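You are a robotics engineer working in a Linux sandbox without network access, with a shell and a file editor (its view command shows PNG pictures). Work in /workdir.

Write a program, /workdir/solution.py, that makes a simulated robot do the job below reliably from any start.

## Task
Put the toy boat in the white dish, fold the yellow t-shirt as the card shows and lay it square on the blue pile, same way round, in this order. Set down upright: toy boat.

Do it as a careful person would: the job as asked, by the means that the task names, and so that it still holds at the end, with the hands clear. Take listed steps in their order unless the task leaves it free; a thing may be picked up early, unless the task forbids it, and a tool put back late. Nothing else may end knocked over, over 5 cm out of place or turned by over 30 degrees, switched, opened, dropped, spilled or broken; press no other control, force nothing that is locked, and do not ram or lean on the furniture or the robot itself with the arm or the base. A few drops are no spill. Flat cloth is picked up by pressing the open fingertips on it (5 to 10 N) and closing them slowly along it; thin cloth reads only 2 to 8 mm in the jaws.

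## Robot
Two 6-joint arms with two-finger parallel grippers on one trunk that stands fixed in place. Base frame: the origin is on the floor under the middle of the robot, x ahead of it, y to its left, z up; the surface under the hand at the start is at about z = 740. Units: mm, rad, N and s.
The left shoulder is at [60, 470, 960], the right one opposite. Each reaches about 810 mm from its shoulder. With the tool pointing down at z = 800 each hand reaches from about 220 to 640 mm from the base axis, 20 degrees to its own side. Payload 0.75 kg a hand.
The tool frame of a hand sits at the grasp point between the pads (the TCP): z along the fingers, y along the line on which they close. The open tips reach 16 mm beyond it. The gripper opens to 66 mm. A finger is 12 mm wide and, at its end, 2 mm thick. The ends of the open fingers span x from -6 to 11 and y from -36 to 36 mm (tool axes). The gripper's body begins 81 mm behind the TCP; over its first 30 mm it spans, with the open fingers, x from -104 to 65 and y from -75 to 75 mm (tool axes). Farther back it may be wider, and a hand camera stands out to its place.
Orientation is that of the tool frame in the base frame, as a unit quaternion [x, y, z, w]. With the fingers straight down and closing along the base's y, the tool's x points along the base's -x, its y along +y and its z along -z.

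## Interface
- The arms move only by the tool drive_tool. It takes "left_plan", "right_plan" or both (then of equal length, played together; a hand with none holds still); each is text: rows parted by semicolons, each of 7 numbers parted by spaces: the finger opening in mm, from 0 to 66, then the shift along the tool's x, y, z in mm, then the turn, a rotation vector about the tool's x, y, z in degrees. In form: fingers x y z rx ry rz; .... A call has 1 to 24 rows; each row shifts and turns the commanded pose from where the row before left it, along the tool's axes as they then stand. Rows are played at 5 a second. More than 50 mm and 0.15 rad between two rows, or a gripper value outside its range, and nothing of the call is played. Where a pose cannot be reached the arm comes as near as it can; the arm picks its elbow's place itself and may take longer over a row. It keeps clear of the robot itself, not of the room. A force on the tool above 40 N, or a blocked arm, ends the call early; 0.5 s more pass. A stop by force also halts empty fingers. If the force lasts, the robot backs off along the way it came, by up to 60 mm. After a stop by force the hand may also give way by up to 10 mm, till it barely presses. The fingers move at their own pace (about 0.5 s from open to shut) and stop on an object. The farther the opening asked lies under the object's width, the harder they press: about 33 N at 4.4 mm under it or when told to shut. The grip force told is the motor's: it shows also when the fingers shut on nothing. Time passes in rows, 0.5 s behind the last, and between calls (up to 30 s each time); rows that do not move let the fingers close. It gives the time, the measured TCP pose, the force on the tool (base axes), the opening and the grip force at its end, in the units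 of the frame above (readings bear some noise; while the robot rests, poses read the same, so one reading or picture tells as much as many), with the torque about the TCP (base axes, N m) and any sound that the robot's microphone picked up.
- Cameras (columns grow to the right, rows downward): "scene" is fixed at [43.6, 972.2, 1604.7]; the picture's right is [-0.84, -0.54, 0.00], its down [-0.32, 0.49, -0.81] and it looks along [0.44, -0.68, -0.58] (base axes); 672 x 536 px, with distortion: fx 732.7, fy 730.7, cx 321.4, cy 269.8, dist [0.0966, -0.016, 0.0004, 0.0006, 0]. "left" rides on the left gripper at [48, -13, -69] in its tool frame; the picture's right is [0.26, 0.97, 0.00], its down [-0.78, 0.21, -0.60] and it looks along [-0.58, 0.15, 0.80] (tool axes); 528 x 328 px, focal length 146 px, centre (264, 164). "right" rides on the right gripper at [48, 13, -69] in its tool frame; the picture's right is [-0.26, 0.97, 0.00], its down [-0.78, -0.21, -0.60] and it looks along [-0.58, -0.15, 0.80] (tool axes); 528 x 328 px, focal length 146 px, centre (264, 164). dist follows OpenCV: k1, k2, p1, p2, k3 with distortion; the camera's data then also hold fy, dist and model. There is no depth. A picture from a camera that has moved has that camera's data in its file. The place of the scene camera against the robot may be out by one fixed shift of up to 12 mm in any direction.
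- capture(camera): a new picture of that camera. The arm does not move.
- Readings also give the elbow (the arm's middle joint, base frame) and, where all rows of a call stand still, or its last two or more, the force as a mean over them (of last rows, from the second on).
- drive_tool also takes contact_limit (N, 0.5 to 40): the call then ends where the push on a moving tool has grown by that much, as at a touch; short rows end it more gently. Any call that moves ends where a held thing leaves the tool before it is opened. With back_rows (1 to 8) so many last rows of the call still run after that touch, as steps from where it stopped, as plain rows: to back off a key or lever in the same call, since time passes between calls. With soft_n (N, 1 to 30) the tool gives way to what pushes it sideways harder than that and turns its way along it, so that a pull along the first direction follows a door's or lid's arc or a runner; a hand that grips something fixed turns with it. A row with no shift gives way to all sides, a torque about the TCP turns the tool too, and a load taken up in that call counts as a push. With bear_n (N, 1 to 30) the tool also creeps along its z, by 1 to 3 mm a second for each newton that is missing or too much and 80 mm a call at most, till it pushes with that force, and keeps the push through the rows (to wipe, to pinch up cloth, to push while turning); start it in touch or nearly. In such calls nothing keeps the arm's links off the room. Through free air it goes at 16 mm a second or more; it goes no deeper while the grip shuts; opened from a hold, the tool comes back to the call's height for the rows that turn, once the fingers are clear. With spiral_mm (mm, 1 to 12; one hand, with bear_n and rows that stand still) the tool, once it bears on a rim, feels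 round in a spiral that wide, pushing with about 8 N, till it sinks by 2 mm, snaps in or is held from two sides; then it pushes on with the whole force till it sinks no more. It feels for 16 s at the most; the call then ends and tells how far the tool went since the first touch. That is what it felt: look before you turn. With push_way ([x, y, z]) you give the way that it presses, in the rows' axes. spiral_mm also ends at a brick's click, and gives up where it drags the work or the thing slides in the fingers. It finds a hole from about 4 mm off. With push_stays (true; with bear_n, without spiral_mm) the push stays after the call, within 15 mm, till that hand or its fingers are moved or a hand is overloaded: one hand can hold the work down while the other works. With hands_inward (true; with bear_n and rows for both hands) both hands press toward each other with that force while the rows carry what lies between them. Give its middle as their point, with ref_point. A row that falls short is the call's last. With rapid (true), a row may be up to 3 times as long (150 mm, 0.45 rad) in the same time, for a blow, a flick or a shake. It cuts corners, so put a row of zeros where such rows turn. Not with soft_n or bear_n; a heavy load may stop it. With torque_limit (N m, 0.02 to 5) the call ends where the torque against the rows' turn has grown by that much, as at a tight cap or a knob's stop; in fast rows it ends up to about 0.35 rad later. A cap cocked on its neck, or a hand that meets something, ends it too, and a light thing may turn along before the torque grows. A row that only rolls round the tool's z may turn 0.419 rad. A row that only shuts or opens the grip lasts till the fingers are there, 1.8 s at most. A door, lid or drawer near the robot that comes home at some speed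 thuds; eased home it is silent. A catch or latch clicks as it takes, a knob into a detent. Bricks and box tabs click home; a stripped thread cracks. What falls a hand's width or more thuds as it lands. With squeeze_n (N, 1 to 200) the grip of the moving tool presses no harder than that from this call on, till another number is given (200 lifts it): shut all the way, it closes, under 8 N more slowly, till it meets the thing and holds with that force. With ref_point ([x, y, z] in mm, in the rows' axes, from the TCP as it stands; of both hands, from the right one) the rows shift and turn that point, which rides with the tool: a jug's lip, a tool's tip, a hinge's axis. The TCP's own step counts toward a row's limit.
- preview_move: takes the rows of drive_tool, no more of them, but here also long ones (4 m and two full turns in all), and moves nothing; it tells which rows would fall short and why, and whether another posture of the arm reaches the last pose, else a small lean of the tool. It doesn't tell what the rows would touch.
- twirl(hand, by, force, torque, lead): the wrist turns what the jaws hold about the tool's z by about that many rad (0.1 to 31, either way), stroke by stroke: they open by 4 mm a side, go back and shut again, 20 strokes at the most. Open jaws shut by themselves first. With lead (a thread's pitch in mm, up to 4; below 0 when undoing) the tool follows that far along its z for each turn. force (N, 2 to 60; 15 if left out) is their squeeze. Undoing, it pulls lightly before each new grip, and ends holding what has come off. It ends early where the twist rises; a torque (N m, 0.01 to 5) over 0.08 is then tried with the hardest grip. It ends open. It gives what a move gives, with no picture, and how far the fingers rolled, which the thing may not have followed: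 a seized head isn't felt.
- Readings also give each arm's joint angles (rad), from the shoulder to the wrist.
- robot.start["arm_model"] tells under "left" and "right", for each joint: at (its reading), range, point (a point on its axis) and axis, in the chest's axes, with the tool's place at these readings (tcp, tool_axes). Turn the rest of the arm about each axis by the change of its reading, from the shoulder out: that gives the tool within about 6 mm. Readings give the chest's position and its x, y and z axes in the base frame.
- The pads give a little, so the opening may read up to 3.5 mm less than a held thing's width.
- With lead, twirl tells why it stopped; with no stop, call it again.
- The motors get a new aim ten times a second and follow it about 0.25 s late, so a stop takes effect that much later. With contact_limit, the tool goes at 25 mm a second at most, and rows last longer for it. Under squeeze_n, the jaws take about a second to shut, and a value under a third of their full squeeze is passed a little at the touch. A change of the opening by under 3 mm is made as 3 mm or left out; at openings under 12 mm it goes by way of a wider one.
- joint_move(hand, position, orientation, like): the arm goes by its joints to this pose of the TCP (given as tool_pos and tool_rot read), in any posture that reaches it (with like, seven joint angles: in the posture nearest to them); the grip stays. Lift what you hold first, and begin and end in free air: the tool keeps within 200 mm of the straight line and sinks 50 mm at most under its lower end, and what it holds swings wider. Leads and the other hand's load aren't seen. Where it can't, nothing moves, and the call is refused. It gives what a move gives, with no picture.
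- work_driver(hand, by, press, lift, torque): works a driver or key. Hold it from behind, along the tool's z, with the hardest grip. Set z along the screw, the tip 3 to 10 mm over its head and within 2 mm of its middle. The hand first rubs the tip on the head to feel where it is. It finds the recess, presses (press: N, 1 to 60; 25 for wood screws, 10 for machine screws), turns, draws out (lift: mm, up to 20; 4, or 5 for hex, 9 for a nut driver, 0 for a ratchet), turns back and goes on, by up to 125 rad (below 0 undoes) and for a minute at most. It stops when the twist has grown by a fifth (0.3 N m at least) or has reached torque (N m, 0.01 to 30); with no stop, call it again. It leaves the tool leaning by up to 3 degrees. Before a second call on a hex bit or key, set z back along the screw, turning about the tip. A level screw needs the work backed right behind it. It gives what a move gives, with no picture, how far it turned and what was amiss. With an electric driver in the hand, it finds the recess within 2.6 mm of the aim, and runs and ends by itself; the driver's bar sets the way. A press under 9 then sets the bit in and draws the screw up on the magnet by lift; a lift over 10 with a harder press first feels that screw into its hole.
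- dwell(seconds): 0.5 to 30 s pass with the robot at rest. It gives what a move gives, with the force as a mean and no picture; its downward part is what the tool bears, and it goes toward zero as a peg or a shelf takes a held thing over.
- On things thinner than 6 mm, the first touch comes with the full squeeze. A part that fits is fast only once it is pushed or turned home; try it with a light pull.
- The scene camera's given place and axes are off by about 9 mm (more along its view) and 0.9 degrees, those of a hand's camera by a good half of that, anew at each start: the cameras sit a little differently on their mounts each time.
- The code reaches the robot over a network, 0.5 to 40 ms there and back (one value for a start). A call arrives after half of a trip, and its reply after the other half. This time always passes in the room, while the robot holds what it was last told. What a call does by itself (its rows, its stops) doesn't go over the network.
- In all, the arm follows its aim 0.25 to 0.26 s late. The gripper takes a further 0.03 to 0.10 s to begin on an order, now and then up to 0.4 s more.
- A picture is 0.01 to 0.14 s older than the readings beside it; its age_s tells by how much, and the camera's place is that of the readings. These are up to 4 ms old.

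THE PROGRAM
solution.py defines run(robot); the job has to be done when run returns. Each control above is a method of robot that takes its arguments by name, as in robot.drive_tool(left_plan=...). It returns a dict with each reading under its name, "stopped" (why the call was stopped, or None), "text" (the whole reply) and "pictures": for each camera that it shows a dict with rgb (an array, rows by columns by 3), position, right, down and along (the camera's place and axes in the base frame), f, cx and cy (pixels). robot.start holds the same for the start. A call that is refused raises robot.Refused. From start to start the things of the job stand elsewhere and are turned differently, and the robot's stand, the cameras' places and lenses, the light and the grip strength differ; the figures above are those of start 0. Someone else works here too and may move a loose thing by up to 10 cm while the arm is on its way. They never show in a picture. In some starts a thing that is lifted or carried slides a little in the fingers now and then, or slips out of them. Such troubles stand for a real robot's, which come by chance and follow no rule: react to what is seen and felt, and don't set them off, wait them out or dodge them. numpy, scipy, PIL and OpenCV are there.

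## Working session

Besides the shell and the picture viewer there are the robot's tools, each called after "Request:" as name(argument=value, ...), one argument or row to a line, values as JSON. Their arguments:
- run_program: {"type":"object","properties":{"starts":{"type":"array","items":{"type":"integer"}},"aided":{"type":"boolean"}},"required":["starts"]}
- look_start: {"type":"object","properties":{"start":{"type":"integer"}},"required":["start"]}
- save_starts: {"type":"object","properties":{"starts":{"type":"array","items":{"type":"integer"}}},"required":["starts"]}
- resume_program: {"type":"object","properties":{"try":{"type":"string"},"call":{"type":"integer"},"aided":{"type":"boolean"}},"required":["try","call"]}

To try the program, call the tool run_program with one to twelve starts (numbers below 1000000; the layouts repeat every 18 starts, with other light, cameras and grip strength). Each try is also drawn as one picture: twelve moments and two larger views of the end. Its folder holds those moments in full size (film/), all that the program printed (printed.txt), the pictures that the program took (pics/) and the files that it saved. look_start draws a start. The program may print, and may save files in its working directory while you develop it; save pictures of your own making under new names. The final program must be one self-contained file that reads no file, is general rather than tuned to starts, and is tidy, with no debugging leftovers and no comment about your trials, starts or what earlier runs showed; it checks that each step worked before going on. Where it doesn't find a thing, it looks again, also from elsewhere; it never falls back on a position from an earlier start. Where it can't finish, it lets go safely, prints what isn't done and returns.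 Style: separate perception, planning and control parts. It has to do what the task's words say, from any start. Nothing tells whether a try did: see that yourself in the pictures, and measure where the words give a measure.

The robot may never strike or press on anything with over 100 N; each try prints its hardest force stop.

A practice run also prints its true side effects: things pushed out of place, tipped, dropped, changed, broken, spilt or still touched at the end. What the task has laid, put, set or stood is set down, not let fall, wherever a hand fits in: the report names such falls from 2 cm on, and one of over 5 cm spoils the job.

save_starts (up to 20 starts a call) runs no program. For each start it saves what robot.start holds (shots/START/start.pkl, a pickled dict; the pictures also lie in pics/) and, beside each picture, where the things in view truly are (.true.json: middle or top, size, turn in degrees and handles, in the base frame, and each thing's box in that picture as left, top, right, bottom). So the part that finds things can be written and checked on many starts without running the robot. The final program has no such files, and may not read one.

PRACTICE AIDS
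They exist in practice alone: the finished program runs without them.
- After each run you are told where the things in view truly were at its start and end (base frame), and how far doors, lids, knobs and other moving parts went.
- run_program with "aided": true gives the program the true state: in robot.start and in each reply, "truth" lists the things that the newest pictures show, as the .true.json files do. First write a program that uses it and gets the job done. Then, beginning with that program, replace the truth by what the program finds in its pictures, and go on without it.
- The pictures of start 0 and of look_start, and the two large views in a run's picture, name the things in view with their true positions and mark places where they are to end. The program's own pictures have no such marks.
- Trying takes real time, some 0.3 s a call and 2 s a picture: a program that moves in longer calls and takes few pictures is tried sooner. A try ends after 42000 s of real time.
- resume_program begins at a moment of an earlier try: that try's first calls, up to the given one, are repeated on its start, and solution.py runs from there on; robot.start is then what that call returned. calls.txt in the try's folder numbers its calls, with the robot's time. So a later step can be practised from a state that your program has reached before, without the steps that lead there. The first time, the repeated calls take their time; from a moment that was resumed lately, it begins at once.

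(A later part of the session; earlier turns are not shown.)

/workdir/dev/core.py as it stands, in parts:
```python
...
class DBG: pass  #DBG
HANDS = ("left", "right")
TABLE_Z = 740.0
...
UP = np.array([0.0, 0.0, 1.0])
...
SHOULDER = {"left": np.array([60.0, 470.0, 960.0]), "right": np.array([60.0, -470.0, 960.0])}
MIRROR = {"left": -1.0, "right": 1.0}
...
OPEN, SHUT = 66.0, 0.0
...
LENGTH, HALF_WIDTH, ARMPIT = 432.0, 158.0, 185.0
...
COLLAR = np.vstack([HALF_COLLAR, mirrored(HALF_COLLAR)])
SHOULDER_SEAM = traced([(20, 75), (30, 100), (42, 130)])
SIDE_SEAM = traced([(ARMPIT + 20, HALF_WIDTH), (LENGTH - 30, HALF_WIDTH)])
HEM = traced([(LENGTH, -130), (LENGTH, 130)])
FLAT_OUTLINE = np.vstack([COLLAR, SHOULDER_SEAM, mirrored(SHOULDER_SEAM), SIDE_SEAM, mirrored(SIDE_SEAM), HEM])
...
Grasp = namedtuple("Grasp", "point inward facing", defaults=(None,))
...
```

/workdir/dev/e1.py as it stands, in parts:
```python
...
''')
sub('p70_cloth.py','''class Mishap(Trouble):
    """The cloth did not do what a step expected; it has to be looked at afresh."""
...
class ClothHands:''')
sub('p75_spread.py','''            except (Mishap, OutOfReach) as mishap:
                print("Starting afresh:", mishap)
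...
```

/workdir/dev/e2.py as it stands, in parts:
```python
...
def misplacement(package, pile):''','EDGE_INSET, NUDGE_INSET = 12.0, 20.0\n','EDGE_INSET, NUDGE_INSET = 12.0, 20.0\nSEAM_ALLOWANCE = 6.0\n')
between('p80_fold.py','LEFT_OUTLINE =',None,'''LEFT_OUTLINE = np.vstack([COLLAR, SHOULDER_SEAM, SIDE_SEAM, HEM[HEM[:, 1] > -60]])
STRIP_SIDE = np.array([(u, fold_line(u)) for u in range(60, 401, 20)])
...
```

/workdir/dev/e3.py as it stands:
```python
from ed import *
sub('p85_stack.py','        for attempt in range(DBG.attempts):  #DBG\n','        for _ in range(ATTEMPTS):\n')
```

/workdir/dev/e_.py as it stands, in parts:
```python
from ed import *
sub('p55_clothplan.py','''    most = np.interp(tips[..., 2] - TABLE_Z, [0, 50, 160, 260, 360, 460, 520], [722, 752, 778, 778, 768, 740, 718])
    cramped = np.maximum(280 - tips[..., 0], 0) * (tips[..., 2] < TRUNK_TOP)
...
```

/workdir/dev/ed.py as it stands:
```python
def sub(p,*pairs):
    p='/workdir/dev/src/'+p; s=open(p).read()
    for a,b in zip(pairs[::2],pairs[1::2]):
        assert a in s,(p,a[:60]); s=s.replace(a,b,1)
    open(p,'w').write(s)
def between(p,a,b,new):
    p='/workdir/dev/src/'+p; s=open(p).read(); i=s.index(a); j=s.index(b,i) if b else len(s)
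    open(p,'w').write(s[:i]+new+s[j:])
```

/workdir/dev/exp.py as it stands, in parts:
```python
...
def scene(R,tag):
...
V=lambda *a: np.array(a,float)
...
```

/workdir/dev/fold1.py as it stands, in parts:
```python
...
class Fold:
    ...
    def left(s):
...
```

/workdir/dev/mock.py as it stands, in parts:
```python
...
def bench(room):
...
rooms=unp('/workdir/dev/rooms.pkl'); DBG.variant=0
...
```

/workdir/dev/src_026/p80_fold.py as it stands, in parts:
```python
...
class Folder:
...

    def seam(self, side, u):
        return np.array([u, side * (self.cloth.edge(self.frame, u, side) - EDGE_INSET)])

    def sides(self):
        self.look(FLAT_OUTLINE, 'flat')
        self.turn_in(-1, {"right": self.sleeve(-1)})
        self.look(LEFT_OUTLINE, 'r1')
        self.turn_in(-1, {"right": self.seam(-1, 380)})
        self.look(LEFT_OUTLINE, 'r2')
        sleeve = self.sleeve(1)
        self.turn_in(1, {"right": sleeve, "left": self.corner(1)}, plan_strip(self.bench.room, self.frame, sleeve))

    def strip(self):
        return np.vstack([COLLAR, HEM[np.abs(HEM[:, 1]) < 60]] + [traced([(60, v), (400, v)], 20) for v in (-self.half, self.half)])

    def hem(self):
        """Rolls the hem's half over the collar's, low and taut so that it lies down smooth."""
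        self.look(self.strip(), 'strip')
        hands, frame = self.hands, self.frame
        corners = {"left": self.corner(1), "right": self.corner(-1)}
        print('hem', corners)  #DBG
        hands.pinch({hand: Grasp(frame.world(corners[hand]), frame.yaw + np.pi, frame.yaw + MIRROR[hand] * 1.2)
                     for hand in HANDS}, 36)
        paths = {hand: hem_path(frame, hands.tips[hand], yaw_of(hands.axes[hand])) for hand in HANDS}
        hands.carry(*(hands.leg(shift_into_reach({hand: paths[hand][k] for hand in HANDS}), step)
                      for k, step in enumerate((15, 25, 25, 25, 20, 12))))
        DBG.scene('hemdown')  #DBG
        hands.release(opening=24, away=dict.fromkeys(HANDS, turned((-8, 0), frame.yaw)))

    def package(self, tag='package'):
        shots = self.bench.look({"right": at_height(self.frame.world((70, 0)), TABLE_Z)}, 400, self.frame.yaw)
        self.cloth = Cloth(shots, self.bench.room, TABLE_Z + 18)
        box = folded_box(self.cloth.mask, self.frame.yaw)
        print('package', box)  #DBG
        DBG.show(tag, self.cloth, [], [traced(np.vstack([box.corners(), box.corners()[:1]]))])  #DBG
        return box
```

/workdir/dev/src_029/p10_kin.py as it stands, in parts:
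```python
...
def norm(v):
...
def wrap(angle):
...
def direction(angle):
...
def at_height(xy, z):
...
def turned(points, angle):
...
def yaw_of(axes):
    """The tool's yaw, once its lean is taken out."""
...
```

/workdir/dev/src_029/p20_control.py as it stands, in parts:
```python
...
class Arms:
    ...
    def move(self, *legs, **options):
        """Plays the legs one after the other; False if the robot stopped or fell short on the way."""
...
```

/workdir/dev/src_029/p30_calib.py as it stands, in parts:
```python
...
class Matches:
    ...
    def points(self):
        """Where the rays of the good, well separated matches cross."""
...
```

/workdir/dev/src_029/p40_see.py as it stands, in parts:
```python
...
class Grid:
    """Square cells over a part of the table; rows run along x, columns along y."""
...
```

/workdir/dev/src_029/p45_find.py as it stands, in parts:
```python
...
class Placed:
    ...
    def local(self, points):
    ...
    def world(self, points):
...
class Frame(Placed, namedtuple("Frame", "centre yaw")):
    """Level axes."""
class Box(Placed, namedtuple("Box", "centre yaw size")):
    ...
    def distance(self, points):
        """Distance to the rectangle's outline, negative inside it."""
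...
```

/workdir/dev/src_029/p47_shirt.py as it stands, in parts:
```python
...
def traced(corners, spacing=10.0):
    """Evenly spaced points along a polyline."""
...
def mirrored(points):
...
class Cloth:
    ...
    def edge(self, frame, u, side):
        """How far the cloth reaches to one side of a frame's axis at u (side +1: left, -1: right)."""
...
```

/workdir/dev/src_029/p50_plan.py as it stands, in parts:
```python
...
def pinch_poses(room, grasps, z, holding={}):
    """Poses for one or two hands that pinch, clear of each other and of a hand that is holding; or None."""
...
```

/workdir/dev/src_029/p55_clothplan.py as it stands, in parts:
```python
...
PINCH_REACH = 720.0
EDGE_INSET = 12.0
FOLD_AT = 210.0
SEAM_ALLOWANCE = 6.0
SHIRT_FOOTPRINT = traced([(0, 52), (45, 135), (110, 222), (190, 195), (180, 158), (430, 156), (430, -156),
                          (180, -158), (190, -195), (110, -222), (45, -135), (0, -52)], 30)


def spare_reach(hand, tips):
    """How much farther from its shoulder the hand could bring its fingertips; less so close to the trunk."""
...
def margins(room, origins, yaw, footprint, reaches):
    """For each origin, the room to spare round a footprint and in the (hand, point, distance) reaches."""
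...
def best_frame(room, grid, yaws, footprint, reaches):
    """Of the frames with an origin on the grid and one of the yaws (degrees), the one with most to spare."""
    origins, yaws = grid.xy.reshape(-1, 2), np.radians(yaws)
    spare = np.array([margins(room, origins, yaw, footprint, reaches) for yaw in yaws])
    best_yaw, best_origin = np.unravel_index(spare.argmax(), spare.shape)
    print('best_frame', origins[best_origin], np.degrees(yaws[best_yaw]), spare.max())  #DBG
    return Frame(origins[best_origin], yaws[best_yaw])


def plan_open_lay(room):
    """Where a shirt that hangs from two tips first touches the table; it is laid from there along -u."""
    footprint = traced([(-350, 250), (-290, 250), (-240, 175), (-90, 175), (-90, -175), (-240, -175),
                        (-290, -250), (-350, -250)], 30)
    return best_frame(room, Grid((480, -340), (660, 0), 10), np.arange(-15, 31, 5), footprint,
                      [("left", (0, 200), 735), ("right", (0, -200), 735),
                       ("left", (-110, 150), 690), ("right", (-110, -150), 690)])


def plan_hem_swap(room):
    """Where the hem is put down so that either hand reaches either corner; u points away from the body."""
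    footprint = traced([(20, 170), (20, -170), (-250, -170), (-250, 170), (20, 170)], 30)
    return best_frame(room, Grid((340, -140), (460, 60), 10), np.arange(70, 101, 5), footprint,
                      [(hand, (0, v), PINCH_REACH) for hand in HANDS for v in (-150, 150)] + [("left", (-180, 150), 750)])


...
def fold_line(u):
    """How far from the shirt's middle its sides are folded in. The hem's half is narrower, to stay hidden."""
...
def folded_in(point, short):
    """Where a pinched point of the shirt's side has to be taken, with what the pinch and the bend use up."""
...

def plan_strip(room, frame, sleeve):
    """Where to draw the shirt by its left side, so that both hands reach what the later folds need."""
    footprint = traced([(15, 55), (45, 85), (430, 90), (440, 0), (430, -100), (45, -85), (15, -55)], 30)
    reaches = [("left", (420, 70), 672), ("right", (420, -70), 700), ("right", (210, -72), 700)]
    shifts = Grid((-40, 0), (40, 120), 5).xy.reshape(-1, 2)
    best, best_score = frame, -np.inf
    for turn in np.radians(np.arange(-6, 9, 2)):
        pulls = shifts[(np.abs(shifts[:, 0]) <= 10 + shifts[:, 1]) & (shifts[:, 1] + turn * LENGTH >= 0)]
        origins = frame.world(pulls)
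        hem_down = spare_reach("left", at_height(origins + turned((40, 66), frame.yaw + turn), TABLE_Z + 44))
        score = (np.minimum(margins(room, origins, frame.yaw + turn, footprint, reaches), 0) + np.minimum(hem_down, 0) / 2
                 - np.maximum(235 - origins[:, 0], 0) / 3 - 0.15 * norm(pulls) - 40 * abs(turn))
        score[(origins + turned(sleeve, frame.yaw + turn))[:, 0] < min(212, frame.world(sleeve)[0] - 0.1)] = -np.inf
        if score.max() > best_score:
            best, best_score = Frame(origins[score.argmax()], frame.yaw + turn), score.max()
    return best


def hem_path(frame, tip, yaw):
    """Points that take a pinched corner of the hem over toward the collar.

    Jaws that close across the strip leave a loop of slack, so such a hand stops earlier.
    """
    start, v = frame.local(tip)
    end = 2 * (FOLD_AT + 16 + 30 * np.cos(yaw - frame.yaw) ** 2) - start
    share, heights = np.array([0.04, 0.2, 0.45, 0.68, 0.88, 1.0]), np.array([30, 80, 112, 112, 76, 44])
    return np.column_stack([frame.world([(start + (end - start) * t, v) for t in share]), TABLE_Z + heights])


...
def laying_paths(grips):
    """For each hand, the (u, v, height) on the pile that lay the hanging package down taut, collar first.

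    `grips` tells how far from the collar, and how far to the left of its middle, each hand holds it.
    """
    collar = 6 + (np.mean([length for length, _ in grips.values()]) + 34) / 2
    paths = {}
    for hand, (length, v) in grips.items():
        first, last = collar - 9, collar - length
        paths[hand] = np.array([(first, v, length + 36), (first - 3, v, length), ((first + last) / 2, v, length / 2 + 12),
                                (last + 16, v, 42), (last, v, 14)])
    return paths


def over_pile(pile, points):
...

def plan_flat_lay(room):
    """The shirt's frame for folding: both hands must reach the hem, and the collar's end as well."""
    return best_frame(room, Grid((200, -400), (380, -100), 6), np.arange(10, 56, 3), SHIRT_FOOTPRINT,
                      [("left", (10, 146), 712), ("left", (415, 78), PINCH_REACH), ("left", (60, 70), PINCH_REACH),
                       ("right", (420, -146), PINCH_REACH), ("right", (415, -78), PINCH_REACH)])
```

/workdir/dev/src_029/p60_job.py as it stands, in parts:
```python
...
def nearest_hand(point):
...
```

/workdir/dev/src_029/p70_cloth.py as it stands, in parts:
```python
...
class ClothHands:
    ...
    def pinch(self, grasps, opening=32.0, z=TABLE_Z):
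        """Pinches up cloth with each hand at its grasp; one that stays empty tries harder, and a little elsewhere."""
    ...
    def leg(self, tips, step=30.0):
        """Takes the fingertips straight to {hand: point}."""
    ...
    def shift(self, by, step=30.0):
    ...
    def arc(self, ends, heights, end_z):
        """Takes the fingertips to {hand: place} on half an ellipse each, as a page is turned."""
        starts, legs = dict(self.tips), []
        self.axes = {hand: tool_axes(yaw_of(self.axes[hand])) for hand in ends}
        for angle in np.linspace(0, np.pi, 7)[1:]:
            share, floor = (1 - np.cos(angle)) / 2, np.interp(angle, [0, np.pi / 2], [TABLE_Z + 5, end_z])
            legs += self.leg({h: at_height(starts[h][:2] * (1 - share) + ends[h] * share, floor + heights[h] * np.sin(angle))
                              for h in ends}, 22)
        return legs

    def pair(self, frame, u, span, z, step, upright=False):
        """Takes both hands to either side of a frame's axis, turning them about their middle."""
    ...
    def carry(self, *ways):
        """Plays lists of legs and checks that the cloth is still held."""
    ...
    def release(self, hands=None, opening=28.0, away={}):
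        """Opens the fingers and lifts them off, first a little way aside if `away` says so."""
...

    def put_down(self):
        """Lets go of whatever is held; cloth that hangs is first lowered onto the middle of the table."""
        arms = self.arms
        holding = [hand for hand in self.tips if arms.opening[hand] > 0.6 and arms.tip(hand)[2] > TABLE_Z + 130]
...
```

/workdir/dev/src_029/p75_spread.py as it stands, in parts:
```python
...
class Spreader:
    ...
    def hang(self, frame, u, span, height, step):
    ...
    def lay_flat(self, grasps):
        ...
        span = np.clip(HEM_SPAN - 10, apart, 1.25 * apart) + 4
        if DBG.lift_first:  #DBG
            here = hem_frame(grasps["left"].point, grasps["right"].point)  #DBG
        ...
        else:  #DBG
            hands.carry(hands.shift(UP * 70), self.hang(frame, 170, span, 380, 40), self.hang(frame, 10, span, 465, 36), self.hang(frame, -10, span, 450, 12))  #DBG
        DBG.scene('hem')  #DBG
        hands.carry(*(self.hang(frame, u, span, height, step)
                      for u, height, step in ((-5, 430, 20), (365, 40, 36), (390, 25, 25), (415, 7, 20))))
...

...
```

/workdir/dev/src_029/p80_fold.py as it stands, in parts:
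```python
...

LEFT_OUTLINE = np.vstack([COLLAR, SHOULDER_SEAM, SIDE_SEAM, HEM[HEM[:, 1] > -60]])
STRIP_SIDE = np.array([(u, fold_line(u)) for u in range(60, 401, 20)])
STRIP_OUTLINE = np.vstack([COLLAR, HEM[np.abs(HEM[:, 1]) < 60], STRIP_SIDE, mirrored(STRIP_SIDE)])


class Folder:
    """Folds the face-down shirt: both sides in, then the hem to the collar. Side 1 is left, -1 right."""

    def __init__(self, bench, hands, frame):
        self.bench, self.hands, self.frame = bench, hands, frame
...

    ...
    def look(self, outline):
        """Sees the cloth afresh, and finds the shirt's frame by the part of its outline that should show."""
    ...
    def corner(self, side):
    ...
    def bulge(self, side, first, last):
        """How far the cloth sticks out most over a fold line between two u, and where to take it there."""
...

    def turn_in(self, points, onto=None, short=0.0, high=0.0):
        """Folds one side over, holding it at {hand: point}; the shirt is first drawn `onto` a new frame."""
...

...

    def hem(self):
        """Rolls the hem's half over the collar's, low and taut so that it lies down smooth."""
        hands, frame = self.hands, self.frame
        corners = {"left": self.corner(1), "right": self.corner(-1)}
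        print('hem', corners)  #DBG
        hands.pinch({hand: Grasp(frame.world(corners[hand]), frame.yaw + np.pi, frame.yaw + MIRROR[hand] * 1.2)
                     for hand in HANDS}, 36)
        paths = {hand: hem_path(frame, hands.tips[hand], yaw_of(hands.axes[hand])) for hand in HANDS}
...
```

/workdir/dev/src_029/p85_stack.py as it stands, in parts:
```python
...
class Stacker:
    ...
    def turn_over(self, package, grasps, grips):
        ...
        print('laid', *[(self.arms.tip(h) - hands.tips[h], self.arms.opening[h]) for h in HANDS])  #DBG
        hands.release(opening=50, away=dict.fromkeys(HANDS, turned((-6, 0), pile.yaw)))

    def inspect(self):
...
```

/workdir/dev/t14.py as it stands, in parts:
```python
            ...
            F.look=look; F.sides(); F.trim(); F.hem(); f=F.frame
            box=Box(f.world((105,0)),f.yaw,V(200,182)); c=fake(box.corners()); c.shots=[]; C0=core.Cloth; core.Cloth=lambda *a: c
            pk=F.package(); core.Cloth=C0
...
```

```bash
cd /workdir/dev; python3 - <<'E'
from ed import *
between('p55_clothplan.py','def plan_strip(','def hem_path(','''def plan_strip(room, frame, sleeve):
    """Where to draw the shirt by its left side, so that both hands reach what the later folds need.

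    A long pull is best, as it unrolls a right sleeve that lies tucked under.
    """
    shifts = Grid((-40, 0), (70, 150), 5).xy.reshape(-1, 2)
    best, best_score = frame, -np.inf
    for turn in np.radians(np.arange(-6, 9, 2)):
        pulls = shifts[(np.abs(shifts[:, 0]) <= 10 + 0.6 * shifts[:, 1]) & (shifts[:, 1] + turn * LENGTH >= 0)]
        origins, yaw = frame.world(pulls), frame.yaw + turn
        hem_down = spare_reach("left", at_height(origins + turned((40, 66), yaw), TABLE_Z + 44))
        score = (np.minimum(margins(room, origins, yaw, STRIP_FOOTPRINT, STRIP_REACHES), 0) + np.minimum(hem_down, 0) / 2
                 - np.maximum(235 - origins[:, 0], 0) / 3 - 0.2 * np.abs(pulls[:, 1] - PULL) - 0.05 * np.abs(pulls[:, 0])
                 - 40 * abs(turn))
        score[(origins + turned(sleeve, yaw))[:, 0] < min(212, frame.world(sleeve)[0] - 0.1)] = -np.inf
        if score.max() > best_score:
            best, best_score = Frame(origins[score.argmax()], yaw), score.max()
    print('strip', frame, frame.local(best.centre), round(np.degrees(best.yaw - frame.yaw)), round(best_score))  #DBG
    return best


''')
between('p55_clothplan.py','def plan_flat_lay(',None,'''def plan_flat_lay(room):
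    """The shirt's frame for folding: the hands must reach its hem, also once it has been drawn to the left."""
    def plan(pull):
        offset = pull * direction(1.15)
        return best_frame(room, Grid((200, -420), (320, -200), 6), np.arange(16, 44, 3),
                          np.vstack([SHIRT_FOOTPRINT, STRIP_FOOTPRINT + offset]),
                          [("left", (10, 146), 725), ("left", (415, 140), PINCH_REACH), ("right", (420, -146), PINCH_REACH)]
                          + [(hand, offset + point, most + 25) for hand, point, most in STRIP_REACHES])

    return max(map(plan, (115, 80, 45)), key=lambda option: min(option[1], 5))[0]


''')
sub('p55_clothplan.py','FOLD_AT = 210.0\n','FOLD_AT = 219.0\nPULL = 105.0\n',
'''(45, -135), (0, -52)], 30)
''','''(45, -135), (0, -52)], 30)
STRIP_FOOTPRINT = traced([(15, 55), (45, 85), (430, 90), (440, 0), (430, -158), (45, -135), (15, -55)], 30)
STRIP_REACHES = [("left", (420, 70), 672), ("right", (385, -146), 705), ("right", (210, -72), 700)]
''',
'''the one with most to spare."""''','''the one with most to spare, and how much."""''',
"    return Frame(origins[best_origin], yaws[best_yaw])\n","    return Frame(origins[best_origin], yaws[best_yaw]), spare.max()\n",
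'("right", (-110, -150), 690)])','("right", (-110, -150), 690)])[0]',
'[("left", (-180, 150), 750)])','[("left", (-180, 150), 750)])[0]')
E
python3 build.py; cat > t27.py <<'E'
from mock import *
for s,(room,heap) in rooms.items():
    o=io.StringIO(); t=time.time()
    with contextlib.redirect_stdout(o):
        f=plan_flat_lay(room); g=Frame(f.centre+(8,-8),f.yaw+0.03); st=plan_strip(room,g,V(130,205))
    sp=[round(float(l.split()[-1])) for l in o.getvalue().splitlines() if l.startswith('best')]
    m=margins(room,f.centre[None],f.yaw,SHIRT_FOOTPRINT,[])[0]
    print(s,f.centre,round(np.degrees(f.yaw)),sp,'foot %.0f'%m,'| pull',g.local(st.centre),st.centre,round(np.degrees(st.yaw)),o.getvalue().split()[-1],'L hem %.0f'%norm(st.world((420,70))-SHOULDER['left'][:2]),'pinch %.0f'%norm(g.world((415,140))-SHOULDER['left'][:2]),'pile %.0f'%room.pile.distance(st.world(traced([(130,205),(415,140)]))).min(),'dish %.0f'%room.dish.distance(st.world((415,140))),'%.1fs'%(time.time()-t))
E
python3 t27.py
```

```text
0 [ 236. -294.] 28 [37, 35, 30] foot 42 | pull [ 50. 105.] [ 235.4 -186. ] 30 -2 L hem 637 pinch 651 pile 85 dish 21 0.8s
1 [ 248. -312.] 31 [37, 35, 30] foot 47 | pull [ 45. 105.] [ 237.1 -207.3] 33 -2 L hem 629 pinch 649 pile 77 dish 50 0.8s
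2 [ 224. -342.] 28 [22, 26, 28] foot 30 | pull [ 65. 105.] [ 236.4 -226.6] 30 -3 L hem 663 pinch 676 pile 39 dish 41 0.8s
3 [ 212. -348.] 28 [2, 8, 5] foot 18 | pull [40. 85.] [ 212.6 -262.4] 30 -19 L hem 669 pinch 672 pile 120 dish -24 0.8s
4 [ 200. -372.] 34 [-18, -15, -10] foot -8 | pull [ 70. 105.] [ 203.5 -253.9] 30 -53 L hem 657 pinch 638 pile -15 dish 153 0.8s
5 [ 248. -318.] 31 [37, 35, 30] foot 47 | pull [ 45. 105.] [ 237.1 -213.3] 33 -2 L hem 633 pinch 653 pile 105 dish 72 0.8s
6 [ 218. -342.] 28 [20, 25, 27] foot 24 | pull [ 70. 105.] [ 234.7 -224.1] 30 -4 L hem 660 pinch 672 pile 20 dish 29 0.8s
7 [ 248. -312.] 31 [37, 35, 30] foot 47 | pull [ 45. 105.] [ 237.1 -207.3] 33 -2 L hem 629 pinch 649 pile 127 dish 131 0.8s
8 [ 248. -312.] 31 [37, 35, 30] foot 47 | pull [ 45. 105.] [ 237.1 -207.3] 33 -2 L hem 629 pinch 649 pile 164 dish 110 0.8s
9 [ 248. -318.] 31 [37, 35, 30] foot 47 | pull [ 45. 105.] [ 237.1 -213.3] 33 -2 L hem 633 pinch 653 pile 94 dish 50 0.8s
10 [ 248. -312.] 31 [37, 35, 30] foot 47 | pull [ 45. 105.] [ 237.1 -207.3] 33 -2 L hem 629 pinch 649 pile 86 dish 65 0.8s
11 [ 218. -354.] 31 [11, 18, 22] foot 17 | pull [ 65. 105.] [ 223.9 -238.5] 33 -8 L hem 639 pinch 658 pile 120 dish 28 0.8s
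12 [ 218. -330.] 31 [17, 16, 14] foot 17 | pull [ 70. 105.] [ 228.1 -211.8] 33 -6 L hem 625 pinch 640 pile 49 dish 29 0.8s
13 [ 242. -318.] 31 [36, 35, 30] foot 41 | pull [ 50. 105.] [ 235.3 -210.6] 33 -2 L hem 630 pinch 649 pile 64 dish 79 0.8s
14 [ 230. -348.] 31 [3, 9, 11] foot 14 | pull [35. 85.] [ 221.5 -265.6] 33 -10 L hem 656 pinch 662 pile -4 dish 55 0.8s
15 [ 248. -318.] 31 [37, 35, 30] foot 47 | pull [ 45. 105.] [ 237.1 -213.3] 33 -2 L hem 633 pinch 653 pile 121 dish 69 0.8s
16 [ 212. -336.] 28 [16, 20, 20] foot 18 | pull [65. 95.] [ 229.4 -229.3] 30 -7 L hem 659 pinch 664 pile 112 dish 11 0.8s
17 [ 248. -312.] 31 [37, 35, 30] foot 47 | pull [ 45. 105.] [ 237.1 -207.3] 33 -2 L hem 629 pinch 649 pile 99 dish 74 0.8s
```

```bash
cd /workdir/dev; python3 - <<'E'
from ed import *
sub('p55_clothplan.py','''        score = (np.minimum(margins(room, origins, yaw, STRIP_FOOTPRINT, STRIP_REACHES), 0) + np.minimum(hem_down, 0) / 2
                 - np.maximum(235 - origins[:, 0], 0) / 3 - 0.2 * np.abs(pulls[:, 1] - PULL) - 0.05 * np.abs(pulls[:, 0])
                 - 40 * abs(turn))
''','''        off_dish = room.dish.distance(origins[:, None] + turned(SIDE_SEAM + (20, 0), yaw)).min(axis=1) - 8
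        spares = [margins(room, origins, yaw, STRIP_FOOTPRINT, STRIP_REACHES), hem_down / 2, 3 * off_dish, (origins[:, 0] - 235) / 3]
        score = np.minimum(spares, 0).sum(axis=0) - np.abs(pulls - (0, PULL)) @ (0.05, 0.2) - 40 * abs(turn)
''','offset = pull * direction(1.15)','offset = pull * direction(1.3)','(115, 80, 45)','(110, 80, 50)','Grid((200, -420), (320, -200), 6)','Grid((200, -420), (330, -200), 6)',
'''    collar = 6 + (np.mean([length for length, _ in grips.values()]) + 34) / 2
    paths = {}
    for hand, (length, v) in grips.items():
        first, last = collar - 9, collar - length
        paths[hand] = np.array([(first, v, length + 36), (first - 3, v, length), ((first + last) / 2, v, length / 2 + 12),
                                (last + 16, v, 42), (last, v, 14)])
''','''    collar = 36 + np.mean([length for length, _ in grips.values()]) / 2
    paths = {}
    for hand, (length, v) in grips.items():
        first, last = collar - 9, collar - length
        paths[hand] = np.array([(first + 6, v, length + 36), (first, v, length + 4), ((first + last) / 2, v, length / 2 + 12),
                                (last + 16, v, 44), (last, v, 20)])
''')
between('p80_fold.py','LEFT_OUTLINE =','class Folder','''STRIP_SIDE = np.array([(u, fold_line(u)) for u in range(60, 401, 20)])
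STRIP_ENDS = np.vstack([COLLAR, HEM[np.abs(HEM[:, 1]) < 60]])
RIGHT_OUTLINE = np.vstack([STRIP_ENDS, mirrored(SHOULDER_SEAM), mirrored(SIDE_SEAM)])
LEFT_OUTLINE = np.vstack([STRIP_ENDS, STRIP_SIDE])
STRIP_OUTLINE = np.vstack([LEFT_OUTLINE, mirrored(STRIP_SIDE)])


''')
between('p80_fold.py','    def turn_in(','    def hem(','''    def seam(self, side, u):
        return np.array([u, side * (self.cloth.edge(self.frame, u, side) - EDGE_INSET)])

    def turn_in(self, points, onto=None, short=0.0):
        """Folds one side over, holding it at {hand: point}; the shirt is first drawn `onto` a new frame."""
        hands, frame = self.hands, self.frame
        side = np.sign(next(iter(points.values()))[1])
        hands.pinch({hand: Grasp(frame.world(point), frame.yaw - side * np.pi / 2) for hand, point in points.items()})
        if onto is not None:
            self.frame = frame = onto
            ends = {hand: frame.world(point - (0, 6)) for hand, point in points.items()}
            high = self.bench.room.pile.distance(np.array(list(ends.values()))).min() < 30
            hands.carry(hands.shift(UP * (55 if high else 15), 20),
                        hands.leg({hand: at_height(end, TABLE_Z + (62 if high else 25)) for hand, end in ends.items()}, 16))
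        ends = {hand: frame.world(folded_in(point, short)) for hand, point in points.items()}
        print('turn in', points, {hand: folded_in(point, short) for hand, point in points.items()})  #DBG
        heights = {hand: max(0.72 * (abs(v) - fold_line(u)), 45) for hand, (u, v) in points.items()}
        hands.carry(hands.arc(ends, heights, TABLE_Z + 13))
        hands.release(opening=24, away=dict.fromkeys(points, turned((0, -10 * side), frame.yaw)))

    def sides(self):
        """The left side with both hands; the right, which only the right hand reaches, in two goes."""
        self.look(FLAT_OUTLINE)
        sleeve = self.sleeve(1)
        self.turn_in({"right": sleeve, "left": self.corner(1)}, plan_strip(self.bench.room, self.frame, sleeve))
        self.look(RIGHT_OUTLINE)
        if DBG.variant == 2: self.turn_in({"right": self.sleeve(-1)}); self.look(LEFT_OUTLINE); return self.turn_in({"right": self.seam(-1, 375)}, short=3)  #DBG
        self.turn_in({"right": self.seam(-1, (350, 385)[DBG.variant])}, short=3)
        self.look(LEFT_OUTLINE)
        self.turn_in({"right": self.sleeve(-1)})

    def trim(self):
        """Rolls in what still sticks out over a fold line."""
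        self.look(STRIP_OUTLINE)
        for _ in range(3):
            over, point = max((self.bulge(side, 70, 415) for side in (1, -1)), key=lambda bulge: bulge[0])
            if over < 20:
                return
            print('trim', over, point)  #DBG
            self.turn_in({nearest_hand(self.frame.world(folded_in(point, 0))): point})
            self.look(STRIP_OUTLINE)

''')
sub('p70_cloth.py','floor = (1 - np.cos(angle)) / 2, np.interp(angle, [0, np.pi / 2], [TABLE_Z + 5, end_z])\n            legs += self.leg({h: at_height(starts[h][:2] * (1 - share) + ends[h] * share, floor + heights[h] * np.sin(angle))\n                              for h in ends}, 22)',
'XX') if 0 else None
between('p70_cloth.py','        for angle in np.linspace(0, np.pi, 7)[1:]:','        return legs','''        for angle in np.linspace(0, np.pi, 7)[1:]:
            share, tips = (1 - np.cos(angle)) / 2, {}
            for hand, start in starts.items():
                z = np.interp(angle, [0, np.pi / 2], [TABLE_Z + 5, end_z]) + heights[hand] * np.sin(angle)
                tips[hand] = at_height(start[:2] * (1 - share) + ends[hand] * share, max(z, start[2]) if share < 0.6 else z)
            legs += self.leg(tips, 22)
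''')
sub('p70_cloth.py',"starts, legs = dict(self.tips), []","starts, legs = {hand: self.tips[hand] for hand in ends}, []")
E
python3 build.py; python3 t27.py; grep -h "^whole" ../runs/029_start*/out.txt | grep True | cut -c1-140
```

```text
0 [ 230. -240.] 22 [35, 34, 32] foot 41 | pull [35. 90.] [ 233.8 -151.5] 22 -7 L hem 671 pinch 656 pile 72 dish 30 0.8s
1 [ 242. -264.] 25 [35, 34, 32] foot 50 | pull [ 35. 100.] [ 236.3 -166.9] 27 -3 L hem 647 pinch 658 pile 70 dish 27 0.8s
2 [ 236. -336.] 28 [22, 29, 30] foot 42 | pull [ 50. 105.] [ 235.4 -228. ] 30 -2 L hem 663 pinch 680 pile 40 dish 41 0.8s
3 [ 218. -348.] 28 [4, 9, 8] foot 24 | pull [30. 35.] [ 234.7 -310.7] 38 -38 L hem 659 pinch 676 pile 125 dish 3 0.8s
4 [ 200. -354.] 34 [-16, -12, -9] foot -8 | pull [60. 90.] [ 204.2 -253.9] 30 -55 L hem 657 pinch 624 pile -16 dish 153 0.8s
5 [ 248. -294.] 28 [34, 34, 32] foot 54 | pull [ 35. 105.] [ 234.3 -193.5] 30 -2 L hem 640 pinch 659 pile 103 dish 56 0.8s
6 [ 236. -336.] 28 [20, 26, 29] foot 42 | pull [ 50. 105.] [ 235.4 -228. ] 30 -2 L hem 663 pinch 680 pile 24 dish 30 0.8s
7 [ 230. -234.] 22 [35, 34, 32] foot 41 | pull [ 45. 105.] [ 237.  -127.8] 24 -2 L hem 646 pinch 652 pile 104 dish 72 0.8s
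8 [ 230. -234.] 22 [35, 34, 32] foot 41 | pull [ 45. 105.] [ 237.  -127.8] 24 -2 L hem 646 pinch 652 pile 142 dish 68 0.8s
9 [ 248. -294.] 28 [34, 34, 32] foot 54 | pull [ 35. 105.] [ 234.3 -193.5] 30 -2 L hem 640 pinch 659 pile 92 dish 38 0.8s
10 [ 230. -234.] 22 [35, 34, 32] foot 41 | pull [ 45. 105.] [ 237.  -127.8] 24 -2 L hem 646 pinch 652 pile 60 dish 36 0.8s
11 [ 230. -342.] 31 [14, 20, 24] foot 29 | pull [ 45. 105.] [ 219.1 -237.3] 33 -8 L hem 635 pinch 657 pile 117 dish 31 0.8s
12 [ 224. -306.] 28 [17, 18, 17] foot 27 | pull [ 50. 105.] [ 223.4 -198. ] 30 -7 L hem 635 pinch 650 pile 50 dish 16 0.8s
13 [ 248. -300.] 28 [34, 34, 32] foot 54 | pull [ 35. 105.] [ 234.3 -199.5] 30 -2 L hem 644 pinch 664 pile 70 dish 62 0.8s
14 [ 236. -348.] 31 [3, 11, 13] foot 19 | pull [30. 90.] [ 220.6 -264.1] 33 -9 L hem 654 pinch 666 pile -6 dish 56 0.8s
15 [ 248. -294.] 28 [34, 34, 32] foot 54 | pull [ 35. 105.] [ 234.3 -193.5] 30 -2 L hem 640 pinch 659 pile 118 dish 54 0.8s
16 [ 230. -336.] 28 [19, 21, 23] foot 36 | pull [ 50. 105.] [ 229.4 -228. ] 30 -5 L hem 658 pinch 676 pile 110 dish 11 0.8s
17 [ 230. -240.] 22 [35, 34, 32] foot 41 | pull [ 45. 105.] [ 237.  -133.8] 24 -2 L hem 650 pinch 656 pile 80 dish 17 0.8s
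whole Frame(centre=array([ 230.5, -281. ]), yaw=np.float64(0.4969726014779272)) 1.0 True
whole Frame(centre=array([ 232.6, -250.8]), yaw=np.float64(0.49774428953682187)) 0.97 True
whole Frame(centre=array([ 246.8, -269.6]), yaw=np.float64(0.5559892859421549)) 0.92 True
whole Frame(centre=array([ 240.1, -303.9]), yaw=np.float64(0.5582781502817727)) 0.94 True
whole Frame(centre=array([ 241. , -272.8]), yaw=np.float64(0.5355908496306042)) 1.0 True
whole Frame(centre=array([ 233.1, -256.5]), yaw=np.float64(0.5051971925490806)) 1.0 True
whole Frame(centre=array([ 243.8, -262.7]), yaw=np.float64(0.5262250078820828)) 0.98 True
whole Frame(centre=array([ 270.5, -275.3]), yaw=np.float64(0.6570635211511832)) 0.4 True
whole Frame(centre=array([ 240.1, -289.3]), yaw=np.float64(0.5731042076525334)) 0.88 True
whole Frame(centre=array([ 202.6, -311. ]), yaw=np.float64(0.46579671942967643)) 0.97 True
whole Frame(centre=array([ 204.7, -282.7]), yaw=np.float64(0.5298718110790052)) 0.5 True
whole Frame(centre=array([ 234.9, -256.3]), yaw=np.float64(0.5078494768807803)) 1.0 True
```

```bash
cd /workdir/dev; python3 - <<'E'
from ed import *
sub('p55_clothplan.py','("right", (385, -146), 705), ("right", (210, -72), 700)]','("right", (420, -70), 695), ("right", (385, -146), 705)]')
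E
python3 build.py; python3 t27.py; cat > t28.py <<'E'
from mock import *
for s,(room,heap) in rooms.items():
    with contextlib.redirect_stdout(io.StringIO()):
        f=plan_flat_lay(room); g=Frame(f.centre+(6,-14),f.yaw+0.03); st=plan_strip(room,g,V(130,205))
    o=[]
    for d in (100,110,120,130,140):
        P=pinch_poses(room,{h:Grasp(st.world((418,-MIRROR[h]*d/2)),st.yaw+np.pi,st.yaw+MIRROR[h]*1.2) for h in HANDS},TABLE_Z)
        o.append('-' if P is None else '/'.join('%d,%d'%(np.degrees(wrap(yaw_of(p.R)-st.yaw)),np.degrees(np.arccos(-p.R[2,2]))) for p in P.values()))
    print(s,'  '.join('%-16s'%x for x in o))
E
python3 t28.py
```

```text
0 [ 242. -318.] 28 [24, 28, 28] foot 48 | pull [ 35. 105.] [ 228.3 -217.5] 30 -5 L hem 651 pinch 672 pile 113 dish 53 1.2s
1 [ 242. -318.] 28 [24, 28, 28] foot 48 | pull [ 35. 105.] [ 228.3 -217.5] 30 -5 L hem 651 pinch 672 pile 100 dish 69 1.2s
2 [ 236. -336.] 28 [21, 27, 28] foot 42 | pull [ 45. 105.] [ 231.  -230.5] 30 -4 L hem 661 pinch 680 pile 41 dish 45 1.2s
3 [ 218. -348.] 28 [4, 9, 8] foot 24 | pull [30. 35.] [ 234.7 -310.7] 38 -39 L hem 659 pinch 676 pile 125 dish 3 1.2s
4 [ 200. -354.] 34 [-16, -12, -9] foot -8 | pull [60. 90.] [ 204.2 -253.9] 30 -55 L hem 657 pinch 624 pile -16 dish 153 1.2s
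5 [ 242. -318.] 28 [24, 28, 28] foot 48 | pull [ 35. 105.] [ 228.3 -217.5] 30 -5 L hem 651 pinch 672 pile 124 dish 72 1.2s
6 [ 230. -336.] 28 [20, 26, 28] foot 36 | pull [ 50. 105.] [ 229.4 -228. ] 30 -5 L hem 658 pinch 676 pile 21 dish 35 1.2s
7 [ 242. -318.] 28 [24, 28, 28] foot 48 | pull [ 35. 105.] [ 228.3 -217.5] 30 -5 L hem 651 pinch 672 pile 153 dish 140 1.2s
8 [ 242. -318.] 28 [24, 28, 28] foot 48 | pull [ 35. 105.] [ 228.3 -217.5] 30 -5 L hem 651 pinch 672 pile 190 dish 130 1.2s
9 [ 242. -318.] 28 [24, 28, 28] foot 48 | pull [ 35. 105.] [ 228.3 -217.5] 30 -5 L hem 651 pinch 672 pile 113 dish 62 0.8s
10 [ 242. -318.] 28 [24, 28, 28] foot 48 | pull [ 35. 105.] [ 228.3 -217.5] 30 -5 L hem 651 pinch 672 pile 111 dish 89 0.8s
11 [ 230. -342.] 31 [14, 20, 24] foot 29 | pull [ 45. 105.] [ 219.1 -237.3] 33 -8 L hem 635 pinch 657 pile 117 dish 31 0.8s
12 [ 224. -318.] 28 [17, 17, 17] foot 30 | pull [ 40. 105.] [ 214.7 -215. ] 30 -9 L hem 639 pinch 659 pile 64 dish 26 0.8s
13 [ 242. -318.] 28 [24, 28, 28] foot 48 | pull [ 35. 105.] [ 228.3 -217.5] 30 -5 L hem 651 pinch 672 pile 85 dish 72 1.0s
14 [ 236. -348.] 31 [3, 11, 13] foot 19 | pull [30. 90.] [ 220.6 -264.1] 33 -9 L hem 654 pinch 666 pile -6 dish 56 1.2s
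15 [ 242. -318.] 28 [24, 28, 28] foot 48 | pull [ 35. 105.] [ 228.3 -217.5] 30 -5 L hem 651 pinch 672 pile 140 dish 67 0.9s
16 [ 230. -336.] 28 [18, 21, 23] foot 36 | pull [ 40. 105.] [ 220.7 -233. ] 30 -7 L hem 655 pinch 676 pile 113 dish 20 0.8s
17 [ 242. -318.] 28 [24, 28, 28] foot 48 | pull [ 35. 105.] [ 228.3 -217.5] 30 -5 L hem 651 pinch 672 pile 125 dish 80 0.8s
0 -105,37/30,44     -105,37/30,41     -90,34/30,41      -90,34/30,34      -90,30/30,34    
1 -105,41/30,41     -105,41/30,34     -90,37/30,34      -90,34/30,34      -90,30/30,34    
2 -90,34/45,48      -90,41/30,37      -90,37/30,34      -90,34/30,34      -90,30/30,30    
3 -                 -60,44/45,48      -60,44/45,30      -60,41/45,30      -60,37/45,30    
4 -                 -                 -90,24/45,48      -105,24/45,41     -90,20/45,41    
5 -90,44/30,37      -90,41/30,37      -90,37/30,34      -90,34/30,34      -90,30/30,34    
6 -                 -74,41/15,30      -74,37/30,41      -74,34/30,37      -90,27/30,37    
7 -105,41/30,41     -105,41/30,34     -90,37/30,34      -90,34/30,34      -90,30/30,34    
8 -105,41/30,41     -105,41/30,34     -90,37/30,34      -90,34/30,34      -90,30/30,34    
9 -105,37/30,44     -105,34/30,44     -90,34/30,41      -105,30/30,37     -105,27/30,37   
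10 -105,41/30,41     -105,41/30,34     -90,37/30,34      -90,34/30,34      -90,30/30,34    
11 -90,34/45,48      -75,37/45,48      -90,27/45,44      -75,37/30,30      -90,27/30,37    
12 -74,41/45,48      -74,37/45,48      -90,27/45,44      -90,24/45,44      -74,34/30,30    
13 -90,44/30,37      -90,41/30,37      -90,37/30,34      -90,34/30,34      -90,30/30,34    
14 -                 -                 -90,24/45,48      -105,24/45,41     -90,20/45,41    
15 -105,37/30,44     -74,41/15,30      -90,37/30,34      -90,34/30,34      -90,30/30,34    
16 -105,34/45,44     -105,30/45,41     -105,27/45,41     -90,27/45,41      -90,20/45,41    
17 -105,41/30,41     -105,41/30,34     -105,37/30,34     -90,34/30,34      -90,30/30,34    
```

```bash
cd /workdir/dev; python3 - <<'E'
from ed import *
sub('p80_fold.py','''        corners = {"left": self.corner(1), "right": self.corner(-1)}
''','''        corners = {"left": self.corner(1), "right": self.corner(-1)}
        wider = max(HANDS_APART - (corners["left"] - corners["right"])[1], 0) / 2
        corners = {hand: corner - (0, MIRROR[hand] * wider) for hand, corner in corners.items()}
''','STRIP_SIDE =','HANDS_APART = 126.0\nSTRIP_SIDE =')
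sub('p55_clothplan.py','(last + 16, v, 44), (last, v, 20)])','(last + 16, v, 44), (last, v, 20), (last - 16, v, 22)])',
'''    `grips` tells how far from the collar, and how far to the left of its middle, each hand holds it.
''','''    `grips` tells how far from the collar, and how far to the left of its middle, each hand holds it.
    The fingers open on the way to the last point.
''')
sub('p70_cloth.py','''    def put_down(self):''','''    def slide_off(self, tips):
        """Opens the fingers on the way to {hand: point}, so that the rear ones stay still and push up no pleat."""
        starts, legs = dict(self.tips), []
        for share, opening in ((0.25, SHUT), (0.5, 16.0), (0.75, 24.0), (1.0, 32.0), (1.0, 40.0)):
            (leg,) = self.leg({hand: starts[hand] + (tip - starts[hand]) * share for hand, tip in tips.items()})
            legs.append(leg._replace(grips=dict.fromkeys(tips, opening)))
        self.arms.move(*legs)
        self.release(opening=40)

    def put_down(self):''')
sub('p85_stack.py','''        hands.release(opening=50, away=dict.fromkeys(HANDS, turned((-6, 0), pile.yaw)))
''','''        if DBG.lift_first: return hands.release(opening=24, away=dict.fromkeys(HANDS, turned((-14, 0), pile.yaw)))  #DBG
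        hands.slide_off({hand: over_pile(pile, paths[hand][-1]) for hand in HANDS})
''')
between('p75_spread.py','        if DBG.lift_first:  #DBG',"        DBG.scene('hem')",'''        hands.carry(hands.shift(UP * 70), self.hang(frame, 170, span, 380, 40),
                    self.hang(frame, 10, span, 465, 36), self.hang(frame, -10, span, 450, 12))
''')
E
python3 build.py; sed -i 's/box=Box(f.world((105,0)),f.yaw,V(200,182))/box=Box(f.world((112,0)),f.yaw,V(222,182))/' t14.py; python3 t14.py 1; cd ..; dev/o.sh 029_start22 | cut -c1-200 | head -90; python3 dev/mm.py 5 380 0 '029_start22/m_*.png'
```

```text
0 [ 220.8 -212. ] 30 t 201 held 69 near 17 4.5  off 98
1 [ 228.9 -221.6] 31 t 198 held 70 near 16 5.4  off 30
2 [ 228.1 -239. ] 29 t 182 held 70 near 14 3.2  off 0
3 [ 223.8 -349.6] 31 t 34 held 14 near 27 1.8 <module> sides turn_in carry move _interpolate _feasibleOutOfReach("a move would leave the arms' reach")ht': array([118.4, 208.5]), 'left': array([414.2, 141. ])} {'right': array([116.4,  13.3]), 'left': array([412.2,  24.7])}
UNREACHABLE {'left': (array([573.7, -91.5, 775.6]), array([ 0.,  0., -1.]))}

4 [ 202.3 -242.2] 32 t 182 held 70 near 6 4.8  off 0
5 [ 229.7 -224.4] 31 t 199 held 70 near 16 5.0  off 62
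6 [ 232.6 -241.7] 31 t 181 held 69 near 14 4.7  off 0
7 [ 226.4 -223.3] 29 t 202 held 70 near 15 5.0  off 102
8 [ 223.4 -215.3] 29 t 204 held 70 near 15 5.1  off 154
9 [ 229.2 -231.3] 29 t 199 held 70 near 14 4.8  off 62
10 [ 225.4 -217.2] 29 t 201 held 70 near 14 5.3  off 78
11 [ 224.3 -253.6] 32 t 201 held 71 near 17 4.8  off 62
12 [ 209.  -230.2] 27 t 182 held 70 near 14 5.1  off 0
13 [ 229.4 -236.1] 30 t 181 held 70 near 18 4.7  off 0
14 [ 231.7 -274.6] 34 t 184 held 71 near 11 4.9  off 0
15 [ 224.6 -216.2] 28 t 201 held 70 near 14 4.5  off 66
16 [ 224.8 -240.1] 31 t 202 held 71 near 16 3.8  off 54
17 [ 231.9 -229.9] 29 t 200 held 70 near 15 5.0  off 94
== 029_start22
[32 t=23.0 r=68] surveyed Boxcentre=[536.8, 132.5], yaw=-0.7409829614225156, size=[211.6, 183.9] {'name': 'folded blue t-shirt', 'centre': [547.0, 131.0, 771.0], 'size': [189.0, 229.0, 21.0], 'yaw': -
dish Boxcentre=[646.6, -89.5], yaw=1.294990442716639, size=[122. , 96.9] [644.0, -90.0, 751.0]
rim 14 [148. 158. 206. 225.]
dish Boxcentre=[646.1, -88.3], yaw=1.282740833808656, size=[122.3, 97.2] [644.0, -89.0, 751.0]
best_frame [ 200. -322.] 34.0 -10.578189781997802
whole Framecentre=[ 268. , -198.5], yaw=1.1880577682351763 0.26 False
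hem fit - None print 380.0
best_frame [ 600. -170.] 5.0 25.142101846713054
[59 t=56.4 r=135] 01tips [[265.0, -41.0, 742.0], [211.0, -115.0, 742.0], [207.0, -156.0, 741.0], [329.0, -19.0, 741.0]] [329.0, -196.0, 742.0] 813.0
 shut 1.7 'left', 3.2, 32.7, [302.3, -5.4, 740. ], [ 0.2, -2.6, 2.5], 15, 0 'right', 3.6, 21.3, [ 324.5, -198.5, 740. ], [-1.4, 0.7, 8.3], 36, 10 
 stretch 302 279
 stretch 332 289
[69 t=70.0 r=629] stretch [[382.0, -64.0, 919.0], [444.0, -258.0, 863.0], [424.0, -321.0, 1007.0], [460.0, -50.0, 1131.0]] [468.0, -309.0, 1164.0] [ 421.1 -38.1 1182.8] [ 463.6 -323.2 1194.9] [2.8, 3.
whole Framecentre=[ 217.5, -434. ], yaw=1.012613156514968 0.2 False
hem fit S Framecentre=[ 104.3, -379.8], yaw=0.5391054405801565 print 0.0
[81 t=84.1 r=951] 03hem [[404.0, -76.0, 742.0], [535.0, -269.0, 742.0], [362.0, -326.0, 741.0], [296.0, -81.0, 761.0]] [286.0, -332.0, 760.0] 793.0
 shut 1.6 'left', 2.8, 31.1, [414.8, -61.4, 740. ], [ 0. , -2.7, 4.8], -29, 17 'right', 4.4, 4.1, [ 529., -261., 740.], [-0.2, 2.5, 3.7], 76, 0 
[89 t=97.7 r=1320] hem [[130.0, -223.0, 1174.0], [269.0, -447.0, 1184.0], [261.0, -461.0, 859.0], [114.0, -175.0, 886.0]] [177.0, -307.0, 830.0] [ 119.3 -206.6 1188.8] [ 271.2 -444.4 1187.3] [2.8, 4.2
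whole Framecentre=[ 204.7, -282.7], yaw=0.5298718110790052 0.5 True
hem fit - None print 0.0
best_frame [ 600. -170.] 5.0 25.142101846713054
[101 t=112.3 r=1586] 05tips [[473.0, 22.0, 742.0], [627.0, -206.0, 742.0], [389.0, -399.0, 743.0], [259.0, -59.0, 765.0]] [219.0, -265.0, 763.0] 774.0
 shut 1.6 'left', 3.0, 32.9, [241.9, -35.6, 740. ], [ 2.2, -5. , 5.2], -155, 24 'right', 5.4, 3.8, [ 613.1, -207. , 740. ], [-0.1, 4.5, 5.4], 63, 10 
 stretch 433 421
 stretch 463 444
 stretch 493 462
 stretch 523 481
[113 t=130.1 r=2064] stretch [[496.0, -173.0, 1052.0], [482.0, -421.0, 1182.0], [401.0, -293.0, 944.0], [414.0, 39.0, 1179.0]] [399.0, -94.0, 994.0] [ 411.1 56.8 1183.5] [ 473.7 -419.6 1190.4] [2.8, 2
whole Framecentre=[ 296. , -482.5], yaw=1.5815316962493438 0.28 False
hem fit - None print 0.0
best_frame [ 600. -170.] 5.0 25.142101846713054
[125 t=144.3 r=2569] 07tips [[393.0, -196.0, 747.0], [302.0, -463.0, 742.0], [438.0, -318.0, 741.0], [174.0, -105.0, 768.0]] [362.0, -91.0, 742.0] 805.0
 shut 2.1 'left', 6.8, 4.3, [222.6, -73.1, 740. ], [ 1.8, -5.2, 9.4], -154, 41 'right', 2.8, 33.0, [ 297.5, -453.4, 740. ], [-2.9, -1.2, 5.7], 24, 0 
 stretch 413 406
 stretch 443 427
 stretch 473 449
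 stretch 503 467
 stretch 533 480
[138 t=163.3 r=3199] stretch [[495.0, -181.0, 1054.0], [484.0, -420.0, 1180.0], [445.0, -219.0, 999.0], [388.0, 14.0, 1122.0]] [415.0, 0.0, 1088.0] [ 411. 57.7 1187.5] [ 480.9 -417.7 1193.4] [3.4, 3.0
whole Framecentre=[ 263.6, -502.4], yaw=1.4992150004177107 0.22 False
hem fit - None print 0.0
best_frame [ 600. -170.] 5.0 25.142101846713054
[150 t=177.7 r=3541] 09tips [[454.0, -252.0, 742.0], [295.0, -497.0, 742.0], [433.0, -267.0, 741.0], [164.0, -183.0, 742.0]] [268.0, -97.0, 742.0] 786.0
 shut 1.6 'left', 2.8, 8.7, [223.2, -79.7, 740. ], [ 2.2, -8.5, 7.3], -148, 41 'right', 2.6, 27.4, [ 280.6, -480. , 740. ], [-2.5, 0.3, 5.3], -42, 0 
 stretch 425 423
 stretch 455 445
 stretch 485 464
 stretch 515 482
 stretch 545 497
[163 t=195.4 r=3890] stretch [[503.0, -257.0, 1008.0], [488.0, -447.0, 1201.0], [391.0, -186.0, 1053.0], [478.0, -60.0, 1161.0]] [406.0, 42.0, 1173.0] [ 407.8 65. 1182.7] [ 477.8 -426.5 1196.7] [2.6, 
whole Framecentre=[ 193.7, -393. ], yaw=1.187535852481932 0.27 False
hem fit S Framecentre=[98.5, 28.1], yaw=-1.0024375615557064 print 0.0
[175 t=209.6 r=4065] 11hem [[458.0, -259.0, 742.0], [228.0, -409.0, 744.0], [340.0, -180.0, 741.0], [357.0, 29.0, 746.0]] [210.0, -8.0, 742.0] 785.0
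best_frame [370. -40.] 90.0 21.277930652636154
 shut 1.6 'right', 2.0, 18.2, [ 435.3, -257.5, 740. ], [-0.9, -1.4, 4. ], 78, 0 
Looking at the shirt again: the cloth is out of reach
whole Framecentre=[ 254.3, -407.6], yaw=1.3582897581987283 0.28 False
hem fit - None print 0.0
best_frame [ 600. -170.] 5.0 25.142101846713054
[191 t=227.6 r=4224] 12tips [[458.0, -259.0, 742.0], [228.0, -410.0, 742.0], [341.0, -180.0, 741.0], [357.0, 29.0, 746.0]] [210.0, -8.0, 742.0] 783.0
 shut 1.6 'left', 2.0, 33.9, [351.7, 9.7, 740. ], [-2.6, -0.2, 1.8], -50, 0 'right', 2.6, 33.0, [ 229.8, -400.6, 740. ], [-1. , -1.7, 5.6], -17, 31 
 stretch 459 451
 stretch 489 478
 stretch 519 505
 stretch 549 528
 stretch 579 548
[204 t=244.9 r=4489] stretch [[511.0, -233.0, 1074.0], [486.0, -453.0, 1197.0], [446.0, -287.0, 919.0], [414.0, 94.0, 1180.0]] [411.0, -62.0, 1013.0] [ 418.8 88.8 1184.5] [ 480.8 -455.6 1197.8] [2.0, 
Not done: the t-shirt is not folded neatly on the pile the shirt would not lie flat.
Traceback most recent call last:
 File "/workdir/dev/core.py", line 2164, in run
 fold_and_stackbench, boat_job
 ~~~~~~~~~~~~~~^^^^^^^^^^^^^^^^^
 File "/workdir/dev/core.py", line 2140, in fold_and_stack
 frame = Spreaderbench, hands.run
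 File "/workdir/dev/core.py", line 1858, in run
 raise Trouble"the shirt would not lie flat"
core.Trouble: the shirt would not lie flat
[219 t=263.6 r=4640] st [[405.0, -245.0, 754.0], [284.0, -473.0, 751.0], [485.0, -290.0, 741.0], [227.0, 4.0, 753.0]] [371.0, -63.0, 742.0] 770.0
[219 t=263.6 r=4640] pile {'name': 'folded blue t-shirt', 'centre': [547.0, 131.0, 771.0], 'size': [189.0, 229.0, 21.0], 'yaw': -133.0, 'tilt': 0, 'foot_top_z': [761.0, 782.0]}
[220 t=265.5 r=4644] end {'name': 'toy boat', 'centre': [649.0, -85.0, 762.0], 'size': [60.0, 28.0, 35.0], 'yaw': 33.0, 'tilt': 0, 'foot_top_z': [745.0, 780.0]}
```

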